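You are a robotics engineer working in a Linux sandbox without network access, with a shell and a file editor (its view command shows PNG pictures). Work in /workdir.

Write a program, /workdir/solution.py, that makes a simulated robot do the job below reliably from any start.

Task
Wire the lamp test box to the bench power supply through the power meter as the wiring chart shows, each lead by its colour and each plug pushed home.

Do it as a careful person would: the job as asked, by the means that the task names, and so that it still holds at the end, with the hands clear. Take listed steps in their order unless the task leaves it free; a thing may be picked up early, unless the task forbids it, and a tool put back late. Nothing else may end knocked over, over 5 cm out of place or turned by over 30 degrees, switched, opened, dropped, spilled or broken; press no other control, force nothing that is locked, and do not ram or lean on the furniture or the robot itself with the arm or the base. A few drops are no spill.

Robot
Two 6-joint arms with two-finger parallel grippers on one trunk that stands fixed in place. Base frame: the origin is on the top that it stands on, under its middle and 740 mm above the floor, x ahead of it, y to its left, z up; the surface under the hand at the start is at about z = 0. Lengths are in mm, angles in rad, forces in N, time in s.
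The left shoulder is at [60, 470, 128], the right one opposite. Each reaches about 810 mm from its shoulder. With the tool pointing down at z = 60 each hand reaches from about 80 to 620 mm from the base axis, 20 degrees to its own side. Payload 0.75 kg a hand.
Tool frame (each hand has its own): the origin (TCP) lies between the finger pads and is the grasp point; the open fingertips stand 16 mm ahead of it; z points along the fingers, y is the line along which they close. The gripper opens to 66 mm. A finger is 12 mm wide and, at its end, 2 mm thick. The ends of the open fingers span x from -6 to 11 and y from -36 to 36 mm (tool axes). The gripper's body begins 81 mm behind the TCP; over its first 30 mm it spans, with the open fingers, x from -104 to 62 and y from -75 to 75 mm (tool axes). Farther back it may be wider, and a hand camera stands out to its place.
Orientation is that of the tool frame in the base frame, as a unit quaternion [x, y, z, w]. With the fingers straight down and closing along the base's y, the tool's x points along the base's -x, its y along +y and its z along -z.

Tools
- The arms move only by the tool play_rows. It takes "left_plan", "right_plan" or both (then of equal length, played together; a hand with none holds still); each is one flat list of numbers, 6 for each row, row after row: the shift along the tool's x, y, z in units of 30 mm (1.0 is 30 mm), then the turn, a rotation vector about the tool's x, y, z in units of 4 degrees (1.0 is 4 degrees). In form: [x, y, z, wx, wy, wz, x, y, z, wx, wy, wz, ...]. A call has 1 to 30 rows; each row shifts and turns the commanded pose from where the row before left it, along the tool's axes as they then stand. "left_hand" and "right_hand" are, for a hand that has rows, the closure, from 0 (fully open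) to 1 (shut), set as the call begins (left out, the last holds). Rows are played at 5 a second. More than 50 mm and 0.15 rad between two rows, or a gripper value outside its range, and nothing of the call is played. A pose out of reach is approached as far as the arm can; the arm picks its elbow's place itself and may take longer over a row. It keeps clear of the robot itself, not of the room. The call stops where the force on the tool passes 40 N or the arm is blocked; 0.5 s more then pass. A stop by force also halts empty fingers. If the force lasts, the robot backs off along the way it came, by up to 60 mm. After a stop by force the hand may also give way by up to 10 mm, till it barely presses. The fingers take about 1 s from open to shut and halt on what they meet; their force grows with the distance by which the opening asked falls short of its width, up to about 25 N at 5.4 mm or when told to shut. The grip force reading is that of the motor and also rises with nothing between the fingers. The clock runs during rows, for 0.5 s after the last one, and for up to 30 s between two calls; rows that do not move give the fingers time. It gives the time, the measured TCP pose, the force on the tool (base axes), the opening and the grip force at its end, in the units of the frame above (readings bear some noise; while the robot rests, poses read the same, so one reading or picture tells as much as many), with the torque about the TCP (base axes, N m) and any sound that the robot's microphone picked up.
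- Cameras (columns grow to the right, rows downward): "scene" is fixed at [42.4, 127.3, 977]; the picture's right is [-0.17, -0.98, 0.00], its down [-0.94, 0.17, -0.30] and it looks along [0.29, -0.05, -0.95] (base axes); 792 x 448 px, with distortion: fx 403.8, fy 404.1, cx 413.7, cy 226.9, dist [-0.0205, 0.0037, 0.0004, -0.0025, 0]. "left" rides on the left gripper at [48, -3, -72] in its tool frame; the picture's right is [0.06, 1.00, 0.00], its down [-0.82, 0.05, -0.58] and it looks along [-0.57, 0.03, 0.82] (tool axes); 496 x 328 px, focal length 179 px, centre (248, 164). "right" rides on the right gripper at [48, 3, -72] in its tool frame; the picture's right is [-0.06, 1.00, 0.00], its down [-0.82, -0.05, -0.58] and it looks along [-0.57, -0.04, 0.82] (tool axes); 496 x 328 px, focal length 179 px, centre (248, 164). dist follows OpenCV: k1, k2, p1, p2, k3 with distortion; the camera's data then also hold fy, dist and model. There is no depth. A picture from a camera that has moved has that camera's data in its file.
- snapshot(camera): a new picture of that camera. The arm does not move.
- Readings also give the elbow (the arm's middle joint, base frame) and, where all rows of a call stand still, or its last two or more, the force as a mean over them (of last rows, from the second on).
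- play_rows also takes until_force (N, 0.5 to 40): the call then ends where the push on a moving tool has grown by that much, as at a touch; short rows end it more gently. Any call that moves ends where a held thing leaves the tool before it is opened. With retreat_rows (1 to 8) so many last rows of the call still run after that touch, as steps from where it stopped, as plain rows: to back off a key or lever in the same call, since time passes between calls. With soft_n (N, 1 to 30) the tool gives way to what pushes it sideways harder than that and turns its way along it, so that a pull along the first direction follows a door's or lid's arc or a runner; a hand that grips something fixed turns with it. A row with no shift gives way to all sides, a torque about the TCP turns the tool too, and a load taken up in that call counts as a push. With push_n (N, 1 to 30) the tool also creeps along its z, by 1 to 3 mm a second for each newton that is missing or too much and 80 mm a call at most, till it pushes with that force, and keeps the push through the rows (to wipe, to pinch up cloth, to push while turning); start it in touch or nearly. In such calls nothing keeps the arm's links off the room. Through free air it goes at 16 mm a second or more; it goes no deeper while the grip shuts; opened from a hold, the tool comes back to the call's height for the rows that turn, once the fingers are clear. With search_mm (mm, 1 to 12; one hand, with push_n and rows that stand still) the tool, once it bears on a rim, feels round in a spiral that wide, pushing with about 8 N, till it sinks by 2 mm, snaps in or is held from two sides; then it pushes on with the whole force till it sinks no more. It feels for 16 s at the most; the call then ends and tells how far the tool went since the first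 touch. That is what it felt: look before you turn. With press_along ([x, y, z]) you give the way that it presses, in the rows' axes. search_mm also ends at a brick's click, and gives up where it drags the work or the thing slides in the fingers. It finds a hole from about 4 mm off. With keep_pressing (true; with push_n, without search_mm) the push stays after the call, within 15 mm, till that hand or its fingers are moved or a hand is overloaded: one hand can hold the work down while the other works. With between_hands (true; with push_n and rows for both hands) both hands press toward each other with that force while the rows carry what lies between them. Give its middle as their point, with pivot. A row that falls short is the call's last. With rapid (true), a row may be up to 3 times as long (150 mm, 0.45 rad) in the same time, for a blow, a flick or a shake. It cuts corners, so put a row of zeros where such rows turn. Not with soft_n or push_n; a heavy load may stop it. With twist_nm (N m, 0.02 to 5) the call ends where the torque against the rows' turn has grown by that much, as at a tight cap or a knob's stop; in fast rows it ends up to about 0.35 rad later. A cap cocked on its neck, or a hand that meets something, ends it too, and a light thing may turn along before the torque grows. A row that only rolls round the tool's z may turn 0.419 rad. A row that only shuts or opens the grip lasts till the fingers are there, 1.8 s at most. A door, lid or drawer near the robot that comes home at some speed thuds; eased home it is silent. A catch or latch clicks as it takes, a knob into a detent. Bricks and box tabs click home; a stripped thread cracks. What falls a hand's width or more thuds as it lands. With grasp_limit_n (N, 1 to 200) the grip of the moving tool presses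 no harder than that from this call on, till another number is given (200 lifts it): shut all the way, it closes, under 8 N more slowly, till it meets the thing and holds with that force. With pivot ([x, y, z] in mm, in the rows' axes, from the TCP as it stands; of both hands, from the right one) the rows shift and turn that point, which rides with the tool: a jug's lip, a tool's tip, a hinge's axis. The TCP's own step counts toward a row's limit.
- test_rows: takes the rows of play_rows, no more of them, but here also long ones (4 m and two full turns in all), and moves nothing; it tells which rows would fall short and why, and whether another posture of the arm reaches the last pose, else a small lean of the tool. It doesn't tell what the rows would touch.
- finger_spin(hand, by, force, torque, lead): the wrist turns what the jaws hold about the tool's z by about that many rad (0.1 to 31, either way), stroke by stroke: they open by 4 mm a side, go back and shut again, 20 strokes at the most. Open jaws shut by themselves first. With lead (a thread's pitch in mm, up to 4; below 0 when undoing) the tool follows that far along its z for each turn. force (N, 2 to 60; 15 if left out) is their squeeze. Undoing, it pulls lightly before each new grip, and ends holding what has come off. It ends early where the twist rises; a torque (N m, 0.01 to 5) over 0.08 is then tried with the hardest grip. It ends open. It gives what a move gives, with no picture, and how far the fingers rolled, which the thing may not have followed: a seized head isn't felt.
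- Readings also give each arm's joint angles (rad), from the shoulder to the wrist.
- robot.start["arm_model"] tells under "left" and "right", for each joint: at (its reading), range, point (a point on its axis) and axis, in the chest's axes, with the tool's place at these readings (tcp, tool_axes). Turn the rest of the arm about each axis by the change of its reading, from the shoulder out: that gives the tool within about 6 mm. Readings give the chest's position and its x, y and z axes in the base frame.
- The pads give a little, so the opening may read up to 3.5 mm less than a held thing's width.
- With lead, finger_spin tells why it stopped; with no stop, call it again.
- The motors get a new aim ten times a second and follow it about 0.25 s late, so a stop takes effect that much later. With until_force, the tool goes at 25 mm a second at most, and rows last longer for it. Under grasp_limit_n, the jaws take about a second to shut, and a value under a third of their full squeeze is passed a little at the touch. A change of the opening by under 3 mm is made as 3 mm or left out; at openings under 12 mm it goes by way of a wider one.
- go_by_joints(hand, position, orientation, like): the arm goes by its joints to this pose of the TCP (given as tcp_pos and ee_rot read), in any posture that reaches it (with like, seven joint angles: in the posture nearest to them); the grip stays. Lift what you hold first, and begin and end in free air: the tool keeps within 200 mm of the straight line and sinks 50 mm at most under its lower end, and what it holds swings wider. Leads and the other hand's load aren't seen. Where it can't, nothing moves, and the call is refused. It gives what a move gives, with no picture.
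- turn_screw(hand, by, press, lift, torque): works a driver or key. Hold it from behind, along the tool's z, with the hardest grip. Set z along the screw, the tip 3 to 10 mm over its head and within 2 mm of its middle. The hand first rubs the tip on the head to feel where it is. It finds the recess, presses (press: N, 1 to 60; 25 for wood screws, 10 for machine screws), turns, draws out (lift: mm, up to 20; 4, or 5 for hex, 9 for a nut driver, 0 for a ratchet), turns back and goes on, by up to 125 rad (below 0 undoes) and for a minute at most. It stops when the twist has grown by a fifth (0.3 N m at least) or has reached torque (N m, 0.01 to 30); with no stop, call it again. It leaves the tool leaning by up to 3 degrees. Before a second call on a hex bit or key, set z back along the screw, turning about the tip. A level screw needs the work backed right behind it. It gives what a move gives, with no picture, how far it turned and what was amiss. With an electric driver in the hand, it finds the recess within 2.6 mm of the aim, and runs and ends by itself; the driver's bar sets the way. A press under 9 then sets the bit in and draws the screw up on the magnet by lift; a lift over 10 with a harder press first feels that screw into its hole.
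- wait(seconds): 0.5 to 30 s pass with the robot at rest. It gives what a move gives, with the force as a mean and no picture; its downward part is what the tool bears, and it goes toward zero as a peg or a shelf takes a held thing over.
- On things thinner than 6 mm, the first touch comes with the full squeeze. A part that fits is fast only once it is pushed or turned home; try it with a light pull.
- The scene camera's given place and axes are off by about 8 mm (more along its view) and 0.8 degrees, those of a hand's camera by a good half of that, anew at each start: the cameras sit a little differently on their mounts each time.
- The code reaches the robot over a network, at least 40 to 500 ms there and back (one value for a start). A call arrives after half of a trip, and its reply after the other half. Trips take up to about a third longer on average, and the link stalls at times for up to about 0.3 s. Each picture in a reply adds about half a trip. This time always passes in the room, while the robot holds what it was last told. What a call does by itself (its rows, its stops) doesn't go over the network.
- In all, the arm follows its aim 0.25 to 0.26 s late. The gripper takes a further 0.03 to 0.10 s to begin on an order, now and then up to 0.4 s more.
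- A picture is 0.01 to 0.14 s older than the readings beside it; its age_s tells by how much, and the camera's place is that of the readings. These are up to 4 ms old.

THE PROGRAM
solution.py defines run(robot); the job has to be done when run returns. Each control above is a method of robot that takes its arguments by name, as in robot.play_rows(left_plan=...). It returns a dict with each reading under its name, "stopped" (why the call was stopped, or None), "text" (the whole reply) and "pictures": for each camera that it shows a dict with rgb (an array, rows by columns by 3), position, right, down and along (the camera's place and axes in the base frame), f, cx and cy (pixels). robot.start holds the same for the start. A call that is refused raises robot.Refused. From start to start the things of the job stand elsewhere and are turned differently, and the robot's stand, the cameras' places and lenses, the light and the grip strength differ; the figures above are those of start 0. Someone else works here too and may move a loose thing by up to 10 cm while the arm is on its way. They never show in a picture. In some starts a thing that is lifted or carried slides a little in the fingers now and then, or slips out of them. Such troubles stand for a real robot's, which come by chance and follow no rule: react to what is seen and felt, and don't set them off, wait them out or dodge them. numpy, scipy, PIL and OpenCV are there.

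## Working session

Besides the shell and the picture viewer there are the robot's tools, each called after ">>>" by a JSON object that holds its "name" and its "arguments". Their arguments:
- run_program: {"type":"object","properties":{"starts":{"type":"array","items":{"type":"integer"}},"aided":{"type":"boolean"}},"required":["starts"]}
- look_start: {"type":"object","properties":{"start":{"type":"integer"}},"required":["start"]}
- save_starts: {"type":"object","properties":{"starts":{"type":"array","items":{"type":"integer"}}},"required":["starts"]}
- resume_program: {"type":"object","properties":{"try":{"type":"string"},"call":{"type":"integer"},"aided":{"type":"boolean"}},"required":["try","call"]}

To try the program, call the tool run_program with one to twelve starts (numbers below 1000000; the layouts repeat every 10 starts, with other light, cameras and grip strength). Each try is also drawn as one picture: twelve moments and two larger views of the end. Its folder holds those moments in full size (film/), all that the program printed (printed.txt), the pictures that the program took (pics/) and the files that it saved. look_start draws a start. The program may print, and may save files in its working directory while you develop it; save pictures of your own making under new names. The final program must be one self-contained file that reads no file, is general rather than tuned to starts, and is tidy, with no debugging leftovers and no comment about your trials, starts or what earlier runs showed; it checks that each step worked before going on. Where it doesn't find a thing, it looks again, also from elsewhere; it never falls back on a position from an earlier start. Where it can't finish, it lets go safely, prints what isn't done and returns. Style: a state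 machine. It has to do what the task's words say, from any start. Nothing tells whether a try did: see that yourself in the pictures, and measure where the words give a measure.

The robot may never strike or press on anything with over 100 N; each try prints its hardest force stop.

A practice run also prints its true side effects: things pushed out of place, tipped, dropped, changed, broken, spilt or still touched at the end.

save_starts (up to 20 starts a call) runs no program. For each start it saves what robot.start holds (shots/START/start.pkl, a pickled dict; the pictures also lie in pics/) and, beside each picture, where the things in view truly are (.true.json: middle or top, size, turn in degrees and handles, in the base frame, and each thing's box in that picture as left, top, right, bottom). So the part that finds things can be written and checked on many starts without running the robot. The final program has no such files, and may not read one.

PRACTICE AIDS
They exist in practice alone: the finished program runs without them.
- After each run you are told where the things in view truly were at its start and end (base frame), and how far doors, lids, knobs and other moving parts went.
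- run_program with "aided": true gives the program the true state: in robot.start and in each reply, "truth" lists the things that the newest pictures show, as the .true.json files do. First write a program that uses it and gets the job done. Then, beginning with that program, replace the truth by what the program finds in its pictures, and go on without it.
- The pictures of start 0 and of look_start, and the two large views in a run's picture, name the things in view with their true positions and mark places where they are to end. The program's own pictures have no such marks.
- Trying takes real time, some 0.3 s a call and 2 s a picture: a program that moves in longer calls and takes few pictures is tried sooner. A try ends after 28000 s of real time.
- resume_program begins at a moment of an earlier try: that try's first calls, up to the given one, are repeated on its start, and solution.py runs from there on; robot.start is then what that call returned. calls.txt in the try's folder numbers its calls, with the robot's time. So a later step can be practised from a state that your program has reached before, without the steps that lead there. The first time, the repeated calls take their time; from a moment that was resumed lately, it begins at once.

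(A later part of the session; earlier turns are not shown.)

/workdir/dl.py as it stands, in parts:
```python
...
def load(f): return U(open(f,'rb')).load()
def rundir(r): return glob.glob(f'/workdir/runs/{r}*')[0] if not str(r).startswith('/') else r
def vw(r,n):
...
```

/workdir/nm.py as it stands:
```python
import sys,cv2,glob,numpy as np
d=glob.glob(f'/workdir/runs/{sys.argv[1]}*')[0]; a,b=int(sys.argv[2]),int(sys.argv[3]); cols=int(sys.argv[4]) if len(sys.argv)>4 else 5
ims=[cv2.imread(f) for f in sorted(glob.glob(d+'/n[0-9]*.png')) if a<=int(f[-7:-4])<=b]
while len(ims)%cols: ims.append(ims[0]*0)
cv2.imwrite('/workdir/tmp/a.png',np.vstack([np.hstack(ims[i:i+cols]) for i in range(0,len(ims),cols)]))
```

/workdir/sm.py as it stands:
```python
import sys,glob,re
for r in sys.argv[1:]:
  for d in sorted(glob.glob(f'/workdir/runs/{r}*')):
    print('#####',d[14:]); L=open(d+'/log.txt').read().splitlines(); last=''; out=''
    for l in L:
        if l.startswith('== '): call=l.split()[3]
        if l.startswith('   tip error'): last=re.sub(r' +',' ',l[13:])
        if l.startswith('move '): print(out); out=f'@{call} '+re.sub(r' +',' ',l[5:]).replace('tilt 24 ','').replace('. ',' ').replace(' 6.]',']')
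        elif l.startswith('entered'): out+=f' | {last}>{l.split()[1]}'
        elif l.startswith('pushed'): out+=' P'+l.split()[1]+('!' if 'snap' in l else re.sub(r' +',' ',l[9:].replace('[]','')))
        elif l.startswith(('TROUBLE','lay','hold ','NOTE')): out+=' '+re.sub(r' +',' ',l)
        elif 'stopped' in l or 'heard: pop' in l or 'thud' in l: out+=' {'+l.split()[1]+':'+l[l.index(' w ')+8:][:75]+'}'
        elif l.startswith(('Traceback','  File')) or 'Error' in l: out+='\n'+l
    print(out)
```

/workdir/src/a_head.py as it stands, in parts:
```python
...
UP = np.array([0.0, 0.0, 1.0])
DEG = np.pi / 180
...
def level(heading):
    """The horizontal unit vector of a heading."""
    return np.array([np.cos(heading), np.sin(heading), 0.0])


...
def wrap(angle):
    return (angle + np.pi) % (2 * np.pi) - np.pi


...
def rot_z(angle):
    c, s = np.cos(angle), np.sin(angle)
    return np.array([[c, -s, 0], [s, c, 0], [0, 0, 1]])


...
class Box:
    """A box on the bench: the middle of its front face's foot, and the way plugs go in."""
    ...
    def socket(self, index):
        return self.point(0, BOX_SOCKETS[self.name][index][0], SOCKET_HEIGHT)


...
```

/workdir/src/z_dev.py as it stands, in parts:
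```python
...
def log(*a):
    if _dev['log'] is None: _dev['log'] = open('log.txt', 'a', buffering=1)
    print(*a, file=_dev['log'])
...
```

>>> {"name": "run_program", "arguments": {"starts": [1,2,3,4,5,9], "aided": true}}

```text
start 1: the program ran to its end; ended at 82 s after 48 calls; force stops 1, the hardest at 48 N; side effects: none; picture: runs/020_start1/film.png
truly, at the start (base frame, mm): red test lead middle [323.0, 354.0, 3.0]; red banana plug middle [310.0, 251.0, 6.0], turned 3.0 degrees; red banana plug middle [350.0, 254.0, 6.0], turned -175.0 degrees; black test lead middle [244.0, 319.0, 3.0]; black banana plug middle [228.0, 217.0, 6.0], turned -10.0 degrees; black banana plug middle [268.0, 218.0, 6.0], turned 0.0 degrees; yellow test lead middle [334.0, -58.0, 3.0]; yellow banana plug middle [322.0, 44.0, 6.0], turned -8.0 degrees; yellow banana plug middle [362.0, 41.0, 6.0], turned -6.0 degrees; blue test lead middle [289.0, 62.0, 3.0]; blue banana plug middle [308.0, 163.0, 6.0], turned 165.0 degrees; blue banana plug middle [345.0, 149.0, 6.0], turned -84.0 degrees; blue workshop t-shirt middle [328.0, -443.0, 44.0], its own corners (two of the hem, then the upper outer ends) [[422.0, -434.0, 4.0], [318.0, -462.0, 2.0], [409.0, -314.0, 12.0], [397.0, -502.0, 1.0]], the middle of its top edge [218.0, -410.0, 4.0], 12% lying open; bench power supply middle [479.0, 320.0, 66.0], turned -90.0 degrees; power meter middle [485.0, 150.0, 51.0], turned -90.0 degrees; light switch rocker middle [734.0, 500.0, 453.0], turned to 7.0 degrees (shut -7.0, open 7.0)
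truly, at the end (base frame, mm): red test lead middle [322.0, 353.0, 3.0]; red banana plug middle [310.0, 251.0, 6.0], turned 2.0 degrees; red banana plug middle [344.0, 253.0, 6.0], turned -176.0 degrees; black test lead middle [244.0, 319.0, 3.0]; black banana plug middle [228.0, 217.0, 6.0], turned -10.0 degrees; black banana plug middle [268.0, 218.0, 6.0], turned 0.0 degrees; yellow test lead middle [334.0, -58.0, 3.0]; yellow banana plug middle [322.0, 44.0, 6.0], turned -8.0 degrees; yellow banana plug middle [362.0, 41.0, 6.0], turned -6.0 degrees; blue test lead middle [289.0, 62.0, 3.0]; blue banana plug middle [308.0, 163.0, 6.0], turned 165.0 degrees; blue banana plug middle [345.0, 149.0, 6.0], turned -84.0 degrees; bench power supply middle [479.0, 320.0, 66.0], turned -90.0 degrees; power meter middle [485.0, 150.0, 51.0], turned -90.0 degrees; blue workshop t-shirt middle [328.0, -443.0, 44.0], its own corners (two of the hem, then the upper outer ends) [[422.0, -434.0, 4.0], [318.0, -462.0, 2.0], [409.0, -314.0, 12.0], [397.0, -502.0, 1.0]], the middle of its top edge [218.0, -410.0, 4.0], 12% lying open; lamp test box middle [475.0, -17.0, 48.0], turned -91.0 degrees
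truly, parts that move: light switch rocker turns from -7 (shut) to 7 (open) degrees: 7 at the start, 7 to 7 on the way, 7 at the end
pick: the fingers did not close on the red plug alone
not done: [('supply', 0), ('supply', 1), ('meter', 0), ('meter', 1), ('meter', 2), ('meter', 3), ('lamp', 0), ('lamp', 1)]

start 2: the program ran to its end; ended at 113 s after 75 calls; force stops 0; side effects: none; picture: runs/020_start2/film.png
truly, at the start (base frame, mm): red test lead middle [387.0, 300.0, 3.0]; red banana plug middle [320.0, 221.0, 6.0], turned -30.0 degrees; red banana plug middle [355.0, 202.0, 6.0], turned 152.0 degrees; black test lead middle [235.0, 168.0, 3.0]; black banana plug middle [204.0, 70.0, 6.0], turned -19.0 degrees; black banana plug middle [244.0, 66.0, 6.0], turned -9.0 degrees; yellow test lead middle [344.0, -111.0, 3.0]; yellow banana plug middle [319.0, -10.0, 6.0], turned -1.0 degrees; yellow banana plug middle [359.0, -8.0, 6.0], turned 2.0 degrees; blue test lead middle [244.0, -212.0, 3.0]; blue banana plug middle [223.0, -111.0, 6.0], turned -174.0 degrees; blue banana plug middle [263.0, -111.0, 6.0], turned -172.0 degrees; lamp test box middle [476.0, -125.0, 48.0], turned -93.0 degrees; bench power supply middle [479.0, 220.0, 66.0], turned -90.0 degrees; power meter middle [485.0, 50.0, 51.0], turned -90.0 degrees
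truly, at the end (base frame, mm): red test lead middle [301.0, 259.0, 14.0]; red banana plug middle [401.0, 241.0, 36.0], turned -92.0 degrees; red banana plug middle [377.0, 206.0, 6.0], turned -138.0 degrees; black test lead middle [235.0, 168.0, 3.0]; black banana plug middle [204.0, 70.0, 6.0], turned -19.0 degrees; black banana plug middle [244.0, 66.0, 6.0], turned -9.0 degrees; yellow test lead middle [344.0, -111.0, 3.0]; yellow banana plug middle [319.0, -10.0, 6.0], turned -1.0 degrees; yellow banana plug middle [359.0, -8.0, 6.0], turned 2.0 degrees; blue test lead middle [244.0, -212.0, 3.0]; blue banana plug middle [223.0, -111.0, 6.0], turned -174.0 degrees; blue banana plug middle [263.0, -111.0, 6.0], turned -172.0 degrees; bench power supply middle [480.0, 220.0, 66.0], turned -90.0 degrees; power meter middle [485.0, 50.0, 51.0], turned -90.0 degrees; blue workshop t-shirt middle [328.0, -543.0, 44.0], its own corners (two of the hem, then the upper outer ends) [[422.0, -534.0, 4.0], [318.0, -562.0, 2.0], [409.0, -414.0, 12.0], [397.0, -602.0, 1.0]], the middle of its top edge [218.0, -510.0, 4.0], 12% lying open; lamp test box middle [476.0, -125.0, 48.0], turned -93.0 degrees
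pick: the red plug is not where it was seen
not done: [('supply', 1), ('meter', 0), ('meter', 1), ('meter', 2), ('meter', 3), ('lamp', 0), ('lamp', 1)]

start 3: the program ran to its end; ended at 187 s after 117 calls; force stops 0; side effects: rig red lead a is still touched; picture: runs/020_start3/film.png
truly, at the start (base frame, mm): red test lead middle [332.0, 402.0, 3.0]; red banana plug middle [299.0, 304.0, 6.0], turned -8.0 degrees; red banana plug middle [339.0, 299.0, 6.0], turned 174.0 degrees; black test lead middle [263.0, 289.0, 3.0]; black banana plug middle [235.0, 189.0, 6.0], turned -14.0 degrees; black banana plug middle [275.0, 186.0, 6.0], turned -7.0 degrees; yellow test lead middle [278.0, -22.0, 3.0]; yellow banana plug middle [299.0, 79.0, 6.0], turned -24.0 degrees; yellow banana plug middle [336.0, 63.0, 6.0], turned -24.0 degrees; blue test lead middle [334.0, 104.0, 7.0]; blue banana plug middle [310.0, 204.0, 6.0], turned -1.0 degrees; blue banana plug middle [350.0, 204.0, 6.0], turned 0.0 degrees; blue workshop t-shirt middle [328.0, -443.0, 44.0], its own corners (two of the hem, then the upper outer ends) [[422.0, -434.0, 4.0], [318.0, -462.0, 2.0], [409.0, -314.0, 12.0], [397.0, -502.0, 1.0]], the middle of its top edge [218.0, -410.0, 4.0], 12% lying open; bench power supply middle [479.0, 320.0, 66.0], turned -90.0 degrees; power meter middle [485.0, 150.0, 51.0], turned -90.0 degrees; lamp test box middle [485.0, -15.0, 48.0], turned -90.0 degrees
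truly, at the end (base frame, mm): red test lead middle [299.0, 282.0, 19.0]; red banana plug middle [388.0, 214.0, 34.0], turned 57.0 degrees; red banana plug middle [401.0, 340.0, 36.0], turned -90.0 degrees; black test lead middle [263.0, 289.0, 3.0]; black banana plug middle [235.0, 189.0, 6.0], turned -175.0 degrees; black banana plug middle [275.0, 186.0, 6.0], turned -12.0 degrees; yellow test lead middle [278.0, -22.0, 3.0]; yellow banana plug middle [299.0, 79.0, 6.0], turned -24.0 degrees; yellow banana plug middle [336.0, 63.0, 6.0], turned -24.0 degrees; blue test lead middle [334.0, 104.0, 7.0]; blue banana plug middle [310.0, 204.0, 6.0], turned -1.0 degrees; blue banana plug middle [350.0, 204.0, 6.0], turned 0.0 degrees; power meter middle [485.0, 150.0, 51.0], turned -90.0 degrees; bench power supply middle [480.0, 320.0, 66.0], turned -90.0 degrees; blue workshop t-shirt middle [328.0, -443.0, 44.0], its own corners (two of the hem, then the upper outer ends) [[422.0, -434.0, 4.0], [318.0, -462.0, 2.0], [409.0, -314.0, 12.0], [397.0, -502.0, 1.0]], the middle of its top edge [218.0, -410.0, 4.0], 12% lying open; lamp test box middle [485.0, -15.0, 48.0], turned -90.0 degrees
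enter: the pin does not find the hole
not done: [('supply', 1), ('meter', 0), ('meter', 1), ('meter', 2), ('meter', 3), ('lamp', 0), ('lamp', 1)]

start 4: the program ran to its end; ended at 159 s after 124 calls; force stops 0; side effects: rig red lead a is still touched; picture: runs/020_start4/film.png
truly, at the start (base frame, mm): red test lead middle [248.0, 286.0, 3.0]; red banana plug middle [279.0, 188.0, 6.0], turned 28.0 degrees; red banana plug middle [314.0, 207.0, 6.0], turned -150.0 degrees; black test lead middle [202.0, 178.0, 3.0]; black banana plug middle [228.0, 78.0, 6.0], turned 13.0 degrees; black banana plug middle [264.0, 96.0, 6.0], turned 23.0 degrees; yellow test lead middle [370.0, -118.0, 3.0]; yellow banana plug middle [302.0, -40.0, 6.0], turned 29.0 degrees; yellow banana plug middle [336.0, -20.0, 6.0], turned 30.0 degrees; blue test lead middle [247.0, -149.0, 3.0]; blue banana plug middle [189.0, -64.0, 6.0], turned -152.0 degrees; blue banana plug middle [226.0, -48.0, 6.0], turned -149.0 degrees; bench power supply middle [468.0, 227.0, 66.0], turned -91.0 degrees; power meter middle [485.0, 50.0, 51.0], turned -90.0 degrees; lamp test box middle [485.0, -115.0, 48.0], turned -90.0 degrees
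truly, at the end (base frame, mm): red test lead middle [298.0, 187.0, 18.0]; red banana plug middle [388.0, 113.0, 34.0], turned 76.0 degrees; red banana plug middle [395.0, 253.0, 36.0], turned 84.0 degrees; black test lead middle [202.0, 178.0, 3.0]; black banana plug middle [228.0, 78.0, 6.0], turned 13.0 degrees; black banana plug middle [264.0, 96.0, 6.0], turned 23.0 degrees; yellow test lead middle [370.0, -118.0, 3.0]; yellow banana plug middle [302.0, -40.0, 6.0], turned 29.0 degrees; yellow banana plug middle [336.0, -20.0, 6.0], turned 30.0 degrees; blue test lead middle [247.0, -149.0, 3.0]; blue banana plug middle [189.0, -64.0, 6.0], turned -152.0 degrees; blue banana plug middle [226.0, -48.0, 6.0], turned -149.0 degrees; power meter middle [485.0, 50.0, 51.0], turned -90.0 degrees; bench power supply middle [473.0, 228.0, 66.0], turned -94.0 degrees; blue workshop t-shirt middle [328.0, -543.0, 44.0], its own corners (two of the hem, then the upper outer ends) [[422.0, -534.0, 4.0], [318.0, -562.0, 2.0], [409.0, -414.0, 12.0], [397.0, -602.0, 1.0]], the middle of its top edge [218.0, -510.0, 4.0], 12% lying open; lamp test box middle [485.0, -115.0, 48.0], turned -90.0 degrees
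enter: the pin does not find the hole
not done: [('supply', 1), ('meter', 0), ('meter', 1), ('meter', 2), ('meter', 3), ('lamp', 0), ('lamp', 1)]

start 5: the program ran to its end; ended at 262 s after 168 calls; force stops 0; side effects: rig lamp is still touched; rig yellow lead b is still touched; picture: runs/020_start5/film.png
truly, at the start (base frame, mm): red test lead middle [346.0, 239.0, 3.0]; red banana plug middle [331.0, 137.0, 6.0], turned 2.0 degrees; red banana plug middle [371.0, 139.0, 6.0], turned -175.0 degrees; black test lead middle [293.0, 313.0, 3.0]; black banana plug middle [220.0, 240.0, 6.0], turned -47.0 degrees; black banana plug middle [253.0, 218.0, 6.0], turned -37.0 degrees; yellow test lead middle [317.0, -96.0, 3.0]; yellow banana plug middle [323.0, 8.0, 6.0], turned -18.0 degrees; yellow banana plug middle [362.0, -2.0, 6.0], turned -16.0 degrees; blue test lead middle [178.0, -20.0, 3.0]; blue banana plug middle [158.0, 81.0, 6.0], turned -175.0 degrees; blue banana plug middle [198.0, 81.0, 6.0], turned -172.0 degrees; bench power supply middle [442.0, 273.0, 66.0], turned -90.0 degrees; blue workshop t-shirt middle [328.0, -493.0, 44.0], its own corners (two of the hem, then the upper outer ends) [[422.0, -484.0, 4.0], [318.0, -512.0, 2.0], [409.0, -364.0, 12.0], [397.0, -552.0, 1.0]], the middle of its top edge [218.0, -460.0, 4.0], 12% lying open; power meter middle [485.0, 100.0, 51.0], turned -90.0 degrees; lamp test box middle [485.0, -65.0, 48.0], turned -90.0 degrees
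truly, at the end (base frame, mm): red test lead middle [302.0, 230.0, 30.0]; red banana plug middle [401.0, 165.0, 36.0], turned 90.0 degrees; black test lead middle [289.0, 315.0, 3.0]; black banana plug middle [212.0, 246.0, 6.0], turned -31.0 degrees; black banana plug middle [262.0, 211.0, 6.0], turned 148.0 degrees; yellow test lead middle [275.0, -41.0, 10.0]; yellow banana plug middle [344.0, 33.0, 6.0], turned 118.0 degrees; yellow banana plug middle [388.0, -45.0, 35.0], turned -94.0 degrees; blue test lead middle [177.0, -20.0, 3.0]; blue banana plug middle [158.0, 81.0, 6.0], turned -171.0 degrees; blue banana plug middle [198.0, 81.0, 6.0], turned -175.0 degrees; lamp test box middle [485.0, -65.0, 48.0], turned -90.0 degrees; power meter middle [485.0, 100.0, 51.0], turned -90.0 degrees; bench power supply middle [449.0, 278.0, 66.0], turned -94.0 degrees; blue workshop t-shirt middle [328.0, -493.0, 44.0], its own corners (two of the hem, then the upper outer ends) [[422.0, -484.0, 4.0], [318.0, -512.0, 2.0], [409.0, -364.0, 12.0], [397.0, -552.0, 1.0]], the middle of its top edge [218.0, -460.0, 4.0], 12% lying open
enter: the pin does not find the hole
not done: [('supply', 1), ('meter', 1), ('meter', 2), ('meter', 3), ('lamp', 0), ('lamp', 1)]

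start 9: the program ran to its end; ended at 139 s after 93 calls; force stops 0; side effects: rig lamp is still touched; rig yellow lead b is still touched; picture: runs/020_start9/film.png
truly, at the start (base frame, mm): red test lead middle [351.0, 172.0, 3.0]; red banana plug middle [302.0, 81.0, 6.0], turned -18.0 degrees; red banana plug middle [341.0, 70.0, 6.0], turned 165.0 degrees; black test lead middle [328.0, 293.0, 3.0]; black banana plug middle [307.0, 192.0, 6.0], turned -11.0 degrees; black banana plug middle [346.0, 191.0, 6.0], turned -4.0 degrees; yellow test lead middle [336.0, -115.0, 3.0]; yellow banana plug middle [315.0, -14.0, 6.0], turned 0.0 degrees; yellow banana plug middle [355.0, -14.0, 6.0], turned 0.0 degrees; blue test lead middle [245.0, -97.0, 3.0]; blue banana plug middle [196.0, -6.0, 6.0], turned -157.0 degrees; blue banana plug middle [234.0, 6.0, 6.0], turned -155.0 degrees; lamp test box middle [443.0, -154.0, 48.0], turned -117.0 degrees; bench power supply middle [466.0, 231.0, 66.0], turned -84.0 degrees; power meter middle [485.0, 50.0, 51.0], turned -90.0 degrees
truly, at the end (base frame, mm): red test lead middle [351.0, 172.0, 3.0]; red banana plug middle [302.0, 81.0, 6.0], turned -18.0 degrees; red banana plug middle [341.0, 70.0, 6.0], turned 165.0 degrees; black test lead middle [328.0, 293.0, 3.0]; black banana plug middle [307.0, 192.0, 6.0], turned -11.0 degrees; black banana plug middle [346.0, 191.0, 6.0], turned -4.0 degrees; yellow test lead middle [324.0, -116.0, 6.0]; yellow banana plug middle [315.0, -15.0, 6.0], turned -4.0 degrees; yellow banana plug middle [365.0, -81.0, 37.0], turned -116.0 degrees; blue test lead middle [245.0, -97.0, 3.0]; blue banana plug middle [196.0, -6.0, 6.0], turned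 -157.0 degrees; blue banana plug middle [234.0, 6.0, 6.0], turned -155.0 degrees; lamp test box middle [442.0, -149.0, 48.0], turned -121.0 degrees; power meter middle [485.0, 50.0, 51.0], turned -90.0 degrees; bench power supply middle [466.0, 231.0, 66.0], turned -84.0 degrees
enter: the pin does not find the hole
not done: [('supply', 0), ('supply', 1), ('meter', 0), ('meter', 1), ('meter', 2), ('meter', 3), ('lamp', 0), ('lamp', 1)]
```

```bash
cd /workdir; python sm.py 020 | cut -c1-420; grep -h "^calib2\|^mount" runs/020*/log.txt | cut -c1-150
```

```text
##### 020_start1

@40 red left ('supply', 0) [350 255] lean 16 cost -8.0 {48:stopped in row 1 (left hand): the force on the tool passed its limit at 48 } TROUBLE pick the fingers did not close on the red plug alone
##### 020_start2

@42 red left ('supply', 0) [319 231] lean 12 cost -5.6 | [ 2.8 -0.2 0.6]>-3.8 | [ 2.8 -0.2 0.6]>-6.7 P22!
@71 red left ('meter', 0) [372 215] lean 28 cost 6.6 TROUBLE pick the red plug is not where it was seen
##### 020_start3

@42 red left ('supply', 0) [346 300] lean 12 cost -10.9 | [ 2.4 -0.9 0.2]>-5.1 | [ 2.4 -0.9 0.2]>-7.9 P22!
@71 red left ('meter', 0) [316 274] lean -4 cost 0.1 | [ 2.3 -0.1 0.2]>1.5 | [2.5 0.2 0.9]>1.8 | [ 1.8 0.4 -0.9]>-1.6 | [ 1.8 0.4 -0.9]>-3.3 TROUBLE enter the pin does not find the hole
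##### 020_start4

@48 red left ('supply', 0) [309 210] lean -4 cost -10.5 | [3.7 0.2 0.6]>-5.8 P22!
@76 red left ('meter', 0) [285 164] lean -8 cost 0.4 | [ 1.6 -0.1 0.3]>-3.2 | [ 1.6 -0.1 0.3]>-3.7 | [ 3. -1.3 0.7]>-3.1 | [ 3. -1.3 0.7]>-4.8 | [ 2.3 -0.9 -0.8]>-3.7 | [ 2.3 -0.9 -0.8]>-4.7 TROUBLE enter the pin does not find the hole
##### 020_start5

@40 red left ('supply', 0) for left [373 143] tilt 0 lean 16 cost -1.8 lay [230. 174.89831716 6. ] -90
@56 red left ('supply', 0) [327 150] lean 20 cost -7.0 | [ 3.1 -0.5 0.4]>-5.7 P22!
@84 red left ('meter', 0) [218 188] lean 0 cost 0.7 | [2.1 0.5 0.2]>-4.4 | [2.1 0.5 0.2]>-5.7 P22!
@113 yellow right ('lamp', 0) [364 -5] lean -12 cost -9.9 hold 15 [ 448. -38. 105. -105. 43. 0.] | [ 3.3 -1.1 -0.4]>-1.5 | [ 3.3 -1.1 -0.4]>-4.9 | [ 2. -0.4 0.3]>-3.7 | [ 2. -0.4 0.3]>-4.1 | [ 2.6 -0.2 0.2]>-3.3 | [ 2.6 -0.2 0.2]>-5.0 TROUBLE enter the pin does not find the hole
##### 020_start9

@41 yellow right ('lamp', 0) [353 -17] lean -20 cost -7.4 hold 39 [414. -93. 103. -75. 43. -30.] | [ 4.2 -1.5 -1.2]>-2.9 | [ 4.2 -1.5 -1.2]>-4.0 | [ 2.6 0.1 -1. ]>-0.6 | [ 2.3 0.1 -1.6]>0.0 TROUBLE enter the pin does not find the hole
mount right [ 50.    7.5 -74.6] 0.08
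mount left [ 45.8  -1.3 -73.4] 0.1
calib2 67 [10, 7, 8, 12, 4, 10, 8, 8] 0.23 [ 0.5 -0.2  0.2 -0.  -0.8 -0.8  0.  -0.   0.2] [ 0.5  0.2 -0.3 -2.8  2.3  2.3  0.2 -0.2 -0.1] {'supply': Bo
mount right [ 44.4   2.  -64.6] 0.11
mount left [ 51.8  -5.9 -74.9] 0.06
calib2 63 [3, 10, 5, 7, 4, 10, 8, 4] 0.31 [-0.9 -0.6  0.7  0.9  0.7 -2.3  0.2  0.4 -0. ] [-0.5 -0.7  0.2  3.6 -1.6 -1.2 -0.1 -0.1 -0.1] {'supply': Box
mount right [ 45.   -0.4 -76.4] 0.13
mount left [ 54.3  -6.6 -69.3] 0.09
calib2 65 [6, 10, 9, 5, 6, 9, 9, 9] 0.29 [ 1.  -0.1  0.1 -0.9 -2.6 -0.   0.4  0.2 -0.2] [-1.4 -0.7  0.4  2.6  0.7 -0.  -0.2 -0.4 -0. ] {'supply': Box(
mount right [ 51.9   1.9 -71.8] 0.13
mount left [ 48.6  -3.4 -72.8] 0.05
calib2 73 [7, 9, 9, 11, 4, 4, 2, 2] 0.3 [ 0.5 -0.1 -0.  -1.2  1.3  1.3 -0.   0.1  0. ] [ 0.6  0.1  0.2 -2.1  1.1  0.1  0.4  0.3  0.3] {'supply': Box(n
mount right [ 44.3  -2.4 -68.3] 0.13
mount left [ 50.6  -1.2 -73.2] 0.09
calib2 72 [11, 10, 4, 3, 11, 5, 10, 2] 0.28 [-0.1  0.   0.4  0.1 -1.  -1.3  0.2  0.2 -0. ] [ 1.1  0.6 -0.7 -2.6 -0.3  2.4 -0.1 -0.1  0.3] {'supply': B
mount right [ 45.6  -0.5 -73.6] 0.11
mount left [ 48.7  -1.8 -68. ] 0.11
calib2 64 [9, 11, 8, 9, 4, 11, 9, 2] 0.27 [-0.5 -0.3  0.2  1.7  0.4 -1.  -0.1  0.2 -0. ] [-0.8 -0.7  1.2  2.2 -0.3 -2.1  0.3 -0.4  0. ] {'supply': Box
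```

```bash
cd /workdir && awk '/^== pick/{c++} c==1' runs/020_start1/log.txt | grep -v "\* " | cut -c1-200; echo; awk '/^== carry/{c++} c==2' runs/020_start3/log.txt | grep "tip error\|true plug\|entered\|^collar" | cut -c1-120 | head -24; python nm.py 020_start3 29 39
```

```text
== pick call 40 t 68.8 real 77
      . 41 l [345.8 260.   74.1] lead [ -5   1  10  12   1 -13] F [ 0.16 -0.92  2.74] w 25.4
           moved [  -11   -61   452   434  -784 -1935] miss [ 3  2 -1 -8  0  7] [-0.  -0.3 -0.5] q [ 0.51 -0.1   2.33  0.44  0.52 -1.39]
plug [349.3 254.8   6. ] -86.9 1.05 clutter 0.0
      . 43 l [345.7 261.2  44. ] lead [ -5   2  13  25  -1 -25] F [ 0.6 -0.2  3.3] w 25.4
           moved [  -2   75   47  131 -109 -141] miss [  0   0  -2 -14   2  12] [0.7 0.6 0.4] q [ 0.51 -0.03  2.37  0.56  0.41 -1.52]
plug [349.7 254.1   6. ] -86.9 1.03 clutter 0.0
      . 45 l [346.2 259.5  24.3] lead [  2   2  15  21  -4 -19] F [-0.3  0.3  3.2] w 25.4
           moved [   1   61   21  139  -66 -146] miss [-1  0 -2  4  2 -6] [ 0.7 -0.4  0.7] q [ 0.51  0.04  2.39  0.7   0.34 -1.67]
      . 46 l [345.4 260.2  22.2] lead [  8  19  13  13 -13  -7] F [-5.   5.7 18.4] w 25.4
           moved [  1  20   8  48 -22 -49] miss [ -5 -17   3   8  10 -12] [-0.   0.3  5.1] q [ 0.5   0.04  2.4   0.75  0.33 -1.73]
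      . 47 l [345.6 259.8  22.1] lead [  4  26  17  16  -5 -15] F [-8.5  8.2 24.5] w 25.1
touch err [ 0.1 -0.1  2.5]
      . 48 l [341.3 259.2  20.6] lead [  1  27  10   2 -12 -10] F [-10.91  10.77  26.81] w 13.3 stopped in row 1 (left hand): the force on the tool passed its limit at 48 N (the readings are from afte
in hand [  5.4   3.8 -16.3] w 13.3
TROUBLE pick the fingers did not close on the red plug alone

collar [ 1.1  0.3 -0.2] q 8.3 grip (array([  5.7,  -0.1, -13.2]), 23.5, 0.7) 10.82
   tip error [33.3  0.7 -1.3]
   true plug [354.0, 214.0, 36.0] 0 mine [357.1 210.3  37.5] -0.6 socket [417.4 209.8  35.9]
collar [-1.2  0.3 -0.4] q 9.2 grip (array([  5.5,  -0.1, -13.3]), 23.3, 0.4) 10.28
   tip error [19.4 -2.3  1.3]
   true plug [368.0, 216.0, 33.0] 1 mine [370.4 212.9  34.2] 0.1 socket [416.7 210.1  35.5]
collar [-0.7  0.2  0.5] q 7.3 grip (array([  5.5,  -0.1, -13.3]), 23.3, 0.4) 0.0
   tip error [12.3  1.5 -0.4]
   true plug [375.0, 213.0, 35.0] 1 mine [377.2 209.1  36.1] -0.0 socket [416.6 210.3  35.7]
collar [ 0.2 -0.5  0.4] q 7.6 grip (array([  5.5,  -0.1, -13.3]), 23.3, 0.4) 0.0
   tip error [ 5.3 -0.7  0.5]
   true plug [381.0, 215.0, 34.0] 1 mine [384.5 211.   35.5] -0.1 socket [416.7 209.9  36. ]
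collar [-2.6  0.6 -0.2] q 7.7 grip (array([  5.5,  -0.1, -13.3]), 23.3, 0.4) 0.0
   tip error [ 2.3 -0.1  0.2]
   true plug [384.0, 214.0, 34.0] 1 mine [386.4 210.8  35.2] -0.1 socket [415.7 210.4  35.3]
entered 1.5 2.5
collar [ 0.3 -0.3  0.3] q 6.7 grip (array([  5.5,  -0.1, -13.3]), 23.3, 0.4) 0.0
   tip error [1.6 1.3 2.3]
   true plug [384.0, 213.0, 33.0] 4 mine [387.2 209.2  33.7] -0.9 socket [415.8 210.2  35.6]
collar [ 1.   0.3 -0.1] q 7.6 grip (array([  4.9,   0.1, -13.3]), 19.3, 0.9) 10.34
   tip error [21.7 -1.  -2.8]
   true plug [365.0, 215.0, 36.0] 5 mine [367.5 211.8  36.6] 4.0 socket [416.1 210.4  35.7]
collar [ 0.6 -0.6  0.2] q 8.1 grip (array([  4.9,   0.1, -13.3]), 19.3, 0.9) 0.0
   tip error [13.   1.7 -0.2]
```

View /workdir/tmp/a.png

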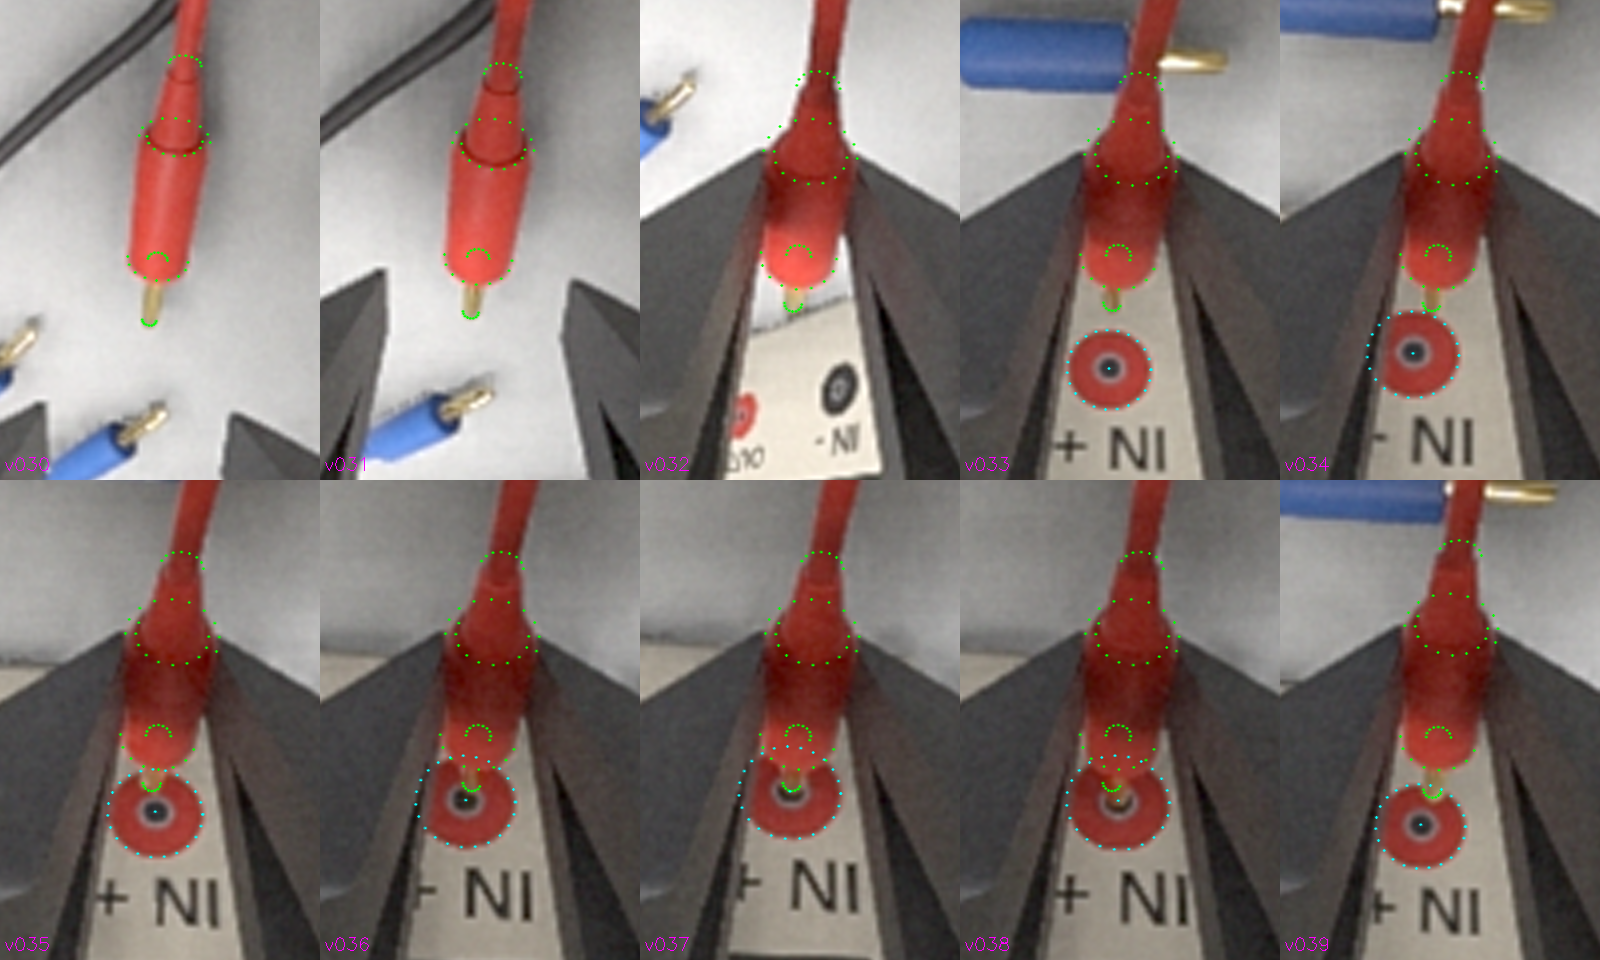

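```bash
cd /workdir && cat > ge.py <<'E'
import sys,glob,re,pickle
from dl import *
NAME={'supply':('bench power supply',69.5),'meter':('power meter',75),'lamp':('lamp test box',75)}
num=lambda s:np.array([float(x) for x in re.findall(r'-?\d+\.?\d*',s)])
for r in sys.argv[1:]:
  for d in sorted(glob.glob(f'/workdir/runs/{r}*')):
    rows=[];cur=None
    for l in open(d+'/log.txt'):
        if l.startswith('move ') and ' for ' not in l: cur=dict(c=l.split()[1],a=l.split()[2][0],t=eval(l[l.index('('):l.index(')')+1]),E=[],g=None); rows.append(cur)
        if l.startswith('      * '): n=int(l.split()[2][1:])
        if l.startswith('collar') and cur: cur['g']=cur['g'] or re.sub(r' +',' ',l[l.index('array')+6:l.rindex(')')])
        if l.startswith('   tip error'): te=num(l)
        if l.startswith('   true plug') and cur and te[0]>1 and len(cur['E'])<5:
            x=num(l); T=load(f'{d}/v{n:03d}.pkl')['truth']; b=[t for t in T if t['name']==NAME[cur['t'][0]][0]]
            if not b: continue
            h=wrap((b[0]['yaw']+90)*DEG); h=wrap(2*h)/2; B=Box(cur['t'][0],np.array(b[0]['centre'])*[1,1,0]-NAME[cur['t'][0]][1]*level(h),h)
            tip=x[:3]+27*(level(h)+UP*x[3]*DEG); true=(B.socket(cur['t'][1])+level(h)-tip)@rot_z(h)
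            cur['E'].append(np.r_[te-true,x[7]-x[3]])
    for c in rows:
        if c['E']: print(d[14:],c['a'],c['c'][:3],c['t'][0][:3],c['t'][1],'err gap,lat,up,pitch',np.mean(c['E'][1:] or c['E'],0).round(1),c['g'])
E
python ge.py 019 020
```

```text
019_start0 l red sup 0 err gap,lat,up,pitch [-0.8  0.3  0.5 -0.8] [ 6.9, -0.2, -11.8]), 25.0, -0.2
019_start0 l red met 0 err gap,lat,up,pitch [-0.5 -2.3 -0.4 -0. ] [ 6.8, 0.1, -12.6]), 22.4, -0.4
019_start0 r yel lam 0 err gap,lat,up,pitch [-1.4 -1.6  0.3  1.1] [ 6.4, 0.4, -15. ]), 22.3, -0.1
019_start0 l yel met 2 err gap,lat,up,pitch [-1.3  0.5  0.7 -1.2] [ 6.9, 0.1, -11.8]), 23.9, -0.4
019_start0 l bla sup 1 err gap,lat,up,pitch [-1.6  2.5  0.7 -0. ] [ 5.7, -0.1, -12.3]), 20.2, -0.4
019_start0 l bla met 1 err gap,lat,up,pitch [-1.2  0.   0.3 -0.4] [ 6. , -0.1, -11.6]), 24.8, -0.4
019_start0 r blu lam 1 err gap,lat,up,pitch [-3.4  1.   1.6 -1.4] [ 4.8, -0.8, -11.9]), 22.9, 3.7
020_start2 l red sup 0 err gap,lat,up,pitch [-1.9  0.2  0.7 -1.1] [ 6.2, 0.8, -14.2]), 24.5, 1.1
020_start3 l red sup 0 err gap,lat,up,pitch [ 0.1  0.6  0.  -0.2] [ 7.6, 0. , -14.1]), 25.9, 0.5
020_start3 l red met 0 err gap,lat,up,pitch [ 2.8 -1.9 -1.1 -1. ] [ 5.7, -0.1, -13.2]), 23.5, 0.7
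020_start4 l red sup 0 err gap,lat,up,pitch [-1.5  0.7  0.9 -1. ] [ 7.4, 0.1, -13.2]), 25.3, 0.3
020_start4 l red met 0 err gap,lat,up,pitch [ 1.2 -2.4 -0.3 -0.8] [ 8.6, 0.3, -13.9]), 25.8, -0.8
020_start5 l red sup 0 err gap,lat,up,pitch [-2.4 -0.4  1.2 -1.2] [ 6.1, 0.4, -15.5]), 24.1, -0.7
020_start5 l red met 0 err gap,lat,up,pitch [-0.1 -2.2  0.6 -2.3] [ 5.1, 0.5, -12.5]), 24.9, -0.2
020_start5 r yel lam 0 err gap,lat,up,pitch [-0.7 -1.6 -0.5  0.6] [ 5.8, 0.1, -13. ]), 23.1, -0.6
020_start9 r yel lam 0 err gap,lat,up,pitch [-1.5 -3.7  1.  -1.9] [ 6. , -0.5, -15.2]), 19.5, 0.6
```

```bash
cd /workdir && ls && wc -l src/*.py && cat src/a_head.py
```

```text
__pycache__
an1.py
an2.py
an3.py
an4.py
an5.py
an6.py
an7.py
build.py
crop.py
devlib.py
dl.py
exp.py
fake.py
ge.py
lay.py
log.txt
mont.py
nm.py
pics
runs
shots
sm.py
solution.py
src
start0
t1.py
t10.py
t11.py
t12.py
t2.py
t3.py
t4.py
t5.py
t6.py
t7.py
t8.py
t9.py
tmp
  117 src/a_head.py
  360 src/b_vision.py
  145 src/c_arm.py
  166 src/d_scene.py
  145 src/e_robot.py
  514 src/f_job.py
   66 src/z_dev.py
 1513 total
"""Wire the lamp test box to the bench supply through the power meter, as the chart shows.

Lengths are in mm, angles in rad, forces in N. Everything is found with the two hand cameras.
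"""
import itertools
from dataclasses import dataclass, replace

import cv2
import numpy as np
from scipy.optimize import least_squares
from scipy.spatial.transform import Rotation

UP = np.array([0.0, 0.0, 1.0])
DEG = np.pi / 180
COLOURS = ('red', 'black', 'yellow', 'blue')

# A banana plug, as pieces of cones (from, radius, to, radius) along its axis. The origin is the
# middle of its body, and the pin points toward plus.
PLUG_RADIUS = 6.0
PLUG_FRONT, PLUG_TIP, PLUG_TAIL = 12.5, 29.5, -24.5
PLUG_SHELL = ((-12.5, 5.85, PLUG_FRONT, 5.85), (PLUG_TAIL, 2.4, -12.5, 4.55), (-29.0, 1.85, PLUG_TAIL, 1.85))
PLUG_PIN = (PLUG_FRONT, 1.9, PLUG_TIP - 0.5, 1.5)
BRASS = 0.42  # how yellow a pin looks, next to yellow plastic

# The boxes: width, depth, height, and the sockets as (offset to the left, colour of the collar).
SOCKET_HEIGHT, COLLAR_RADIUS = 36.0, 9.0
BOX_SIZE = {'supply': (130, 150, 132), 'meter': (180, 150, 102), 'lamp': (120, 150, 95)}
BOX_SOCKETS = {'supply': ((21, 'red'), (-21, 'black')),
               'meter': ((66, 'red'), (26, 'black'), (-26, 'red'), (-66, 'black')),
               'lamp': ((21, 'red'), (-21, 'black'))}

# The chart: its terminals' places from left to right, and the light that each ink takes from the paper.
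CHART_DOTS = (-159, -125, -52, -20, 24, 56, 125, 159)
CHART_INKS = {'red': (0.1, 0.7, 0.7), 'black': (0.7, 0.7, 0.7), 'yellow': (0.03, 0.15, 0.65), 'blue': (0.7, 0.55, 0.25)}

# Outline of one finger as its camera sees it (tool axes, y from the pad's face).
FINGER_OUTLINE = np.array([[18.8, 28.4, -42.5], [7.4, 1.5, 16.0], [7.4, 0.3, 16.0],
                           [-2.4, 0.3, 16.0], [-27.2, 7.0, -53.5]])
PAD_MIDDLE = np.array([2.5, 0.0, 11.0])  # where the pads bear on a plug
FINGERTIP = np.array([7.4, 0.0, 16.0])  # the corner of the fingers that meets the bench first
GRIP_TILT = 24 * DEG  # the pin then shows between the fingers, and the hand clears the boxes
GRIP_BACK = 6.0  # the tool point's place behind the middle of a plug's body


# ---------------------------------------------------------------------------------- geometry

def unit(vector):
    return vector / np.linalg.norm(vector)


def level(heading):
    """The horizontal unit vector of a heading."""
    return np.array([np.cos(heading), np.sin(heading), 0.0])


def heading_of(vector):
    return np.arctan2(vector[1], vector[0])


def wrap(angle):
    return (angle + np.pi) % (2 * np.pi) - np.pi


def turn(rotation_vector):
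    return cv2.Rodrigues(np.asarray(rotation_vector, float))[0]


def turn_between(axes_from, axes_to):
    """The rotation vector, in the first axes, that carries them into the second."""
    return Rotation.from_matrix(axes_from.T @ axes_to).as_rotvec()


def rot_y(angle):
    c, s = np.cos(angle), np.sin(angle)
    return np.array([[c, 0, s], [0, 1, 0], [-s, 0, c]])


def rot_z(angle):
    c, s = np.cos(angle), np.sin(angle)
    return np.array([[c, -s, 0], [s, c, 0], [0, 0, 1]])


def tool_axes(heading, tilt, lean=0.0):
    """Fingers down, tilted toward the heading and rolled about it (plus: the wrist to the right)."""
    return rot_z(heading) @ turn([lean, 0, 0]) @ rot_y(np.pi - tilt)


@dataclass
class Box:
    """A box on the bench: the middle of its front face's foot, and the way plugs go in."""
    name: str
    foot: np.ndarray
    heading: float

    def point(self, inward, left, height):
        return self.foot + rot_z(self.heading) @ [inward, left, height]

    def socket(self, index):
        return self.point(0, BOX_SOCKETS[self.name][index][0], SOCKET_HEIGHT)


@dataclass
class Plug:
    """A plug: the middle of its body, the way its pin points, and how well it matched."""
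    colour: str
    middle: np.ndarray
    axis: np.ndarray
    match: float = 0.0

    @property
    def tip(self):
        return self.middle + PLUG_TIP * self.axis

    def balls(self):
        """The plug and the stiff first stretch of its cable as balls (x, y, z, radius)."""
        along = np.arange(8, -65, -8)
        return np.column_stack([self.middle + np.outer(along, self.axis), np.where(along > -20, PLUG_RADIUS, 3.5)])
```

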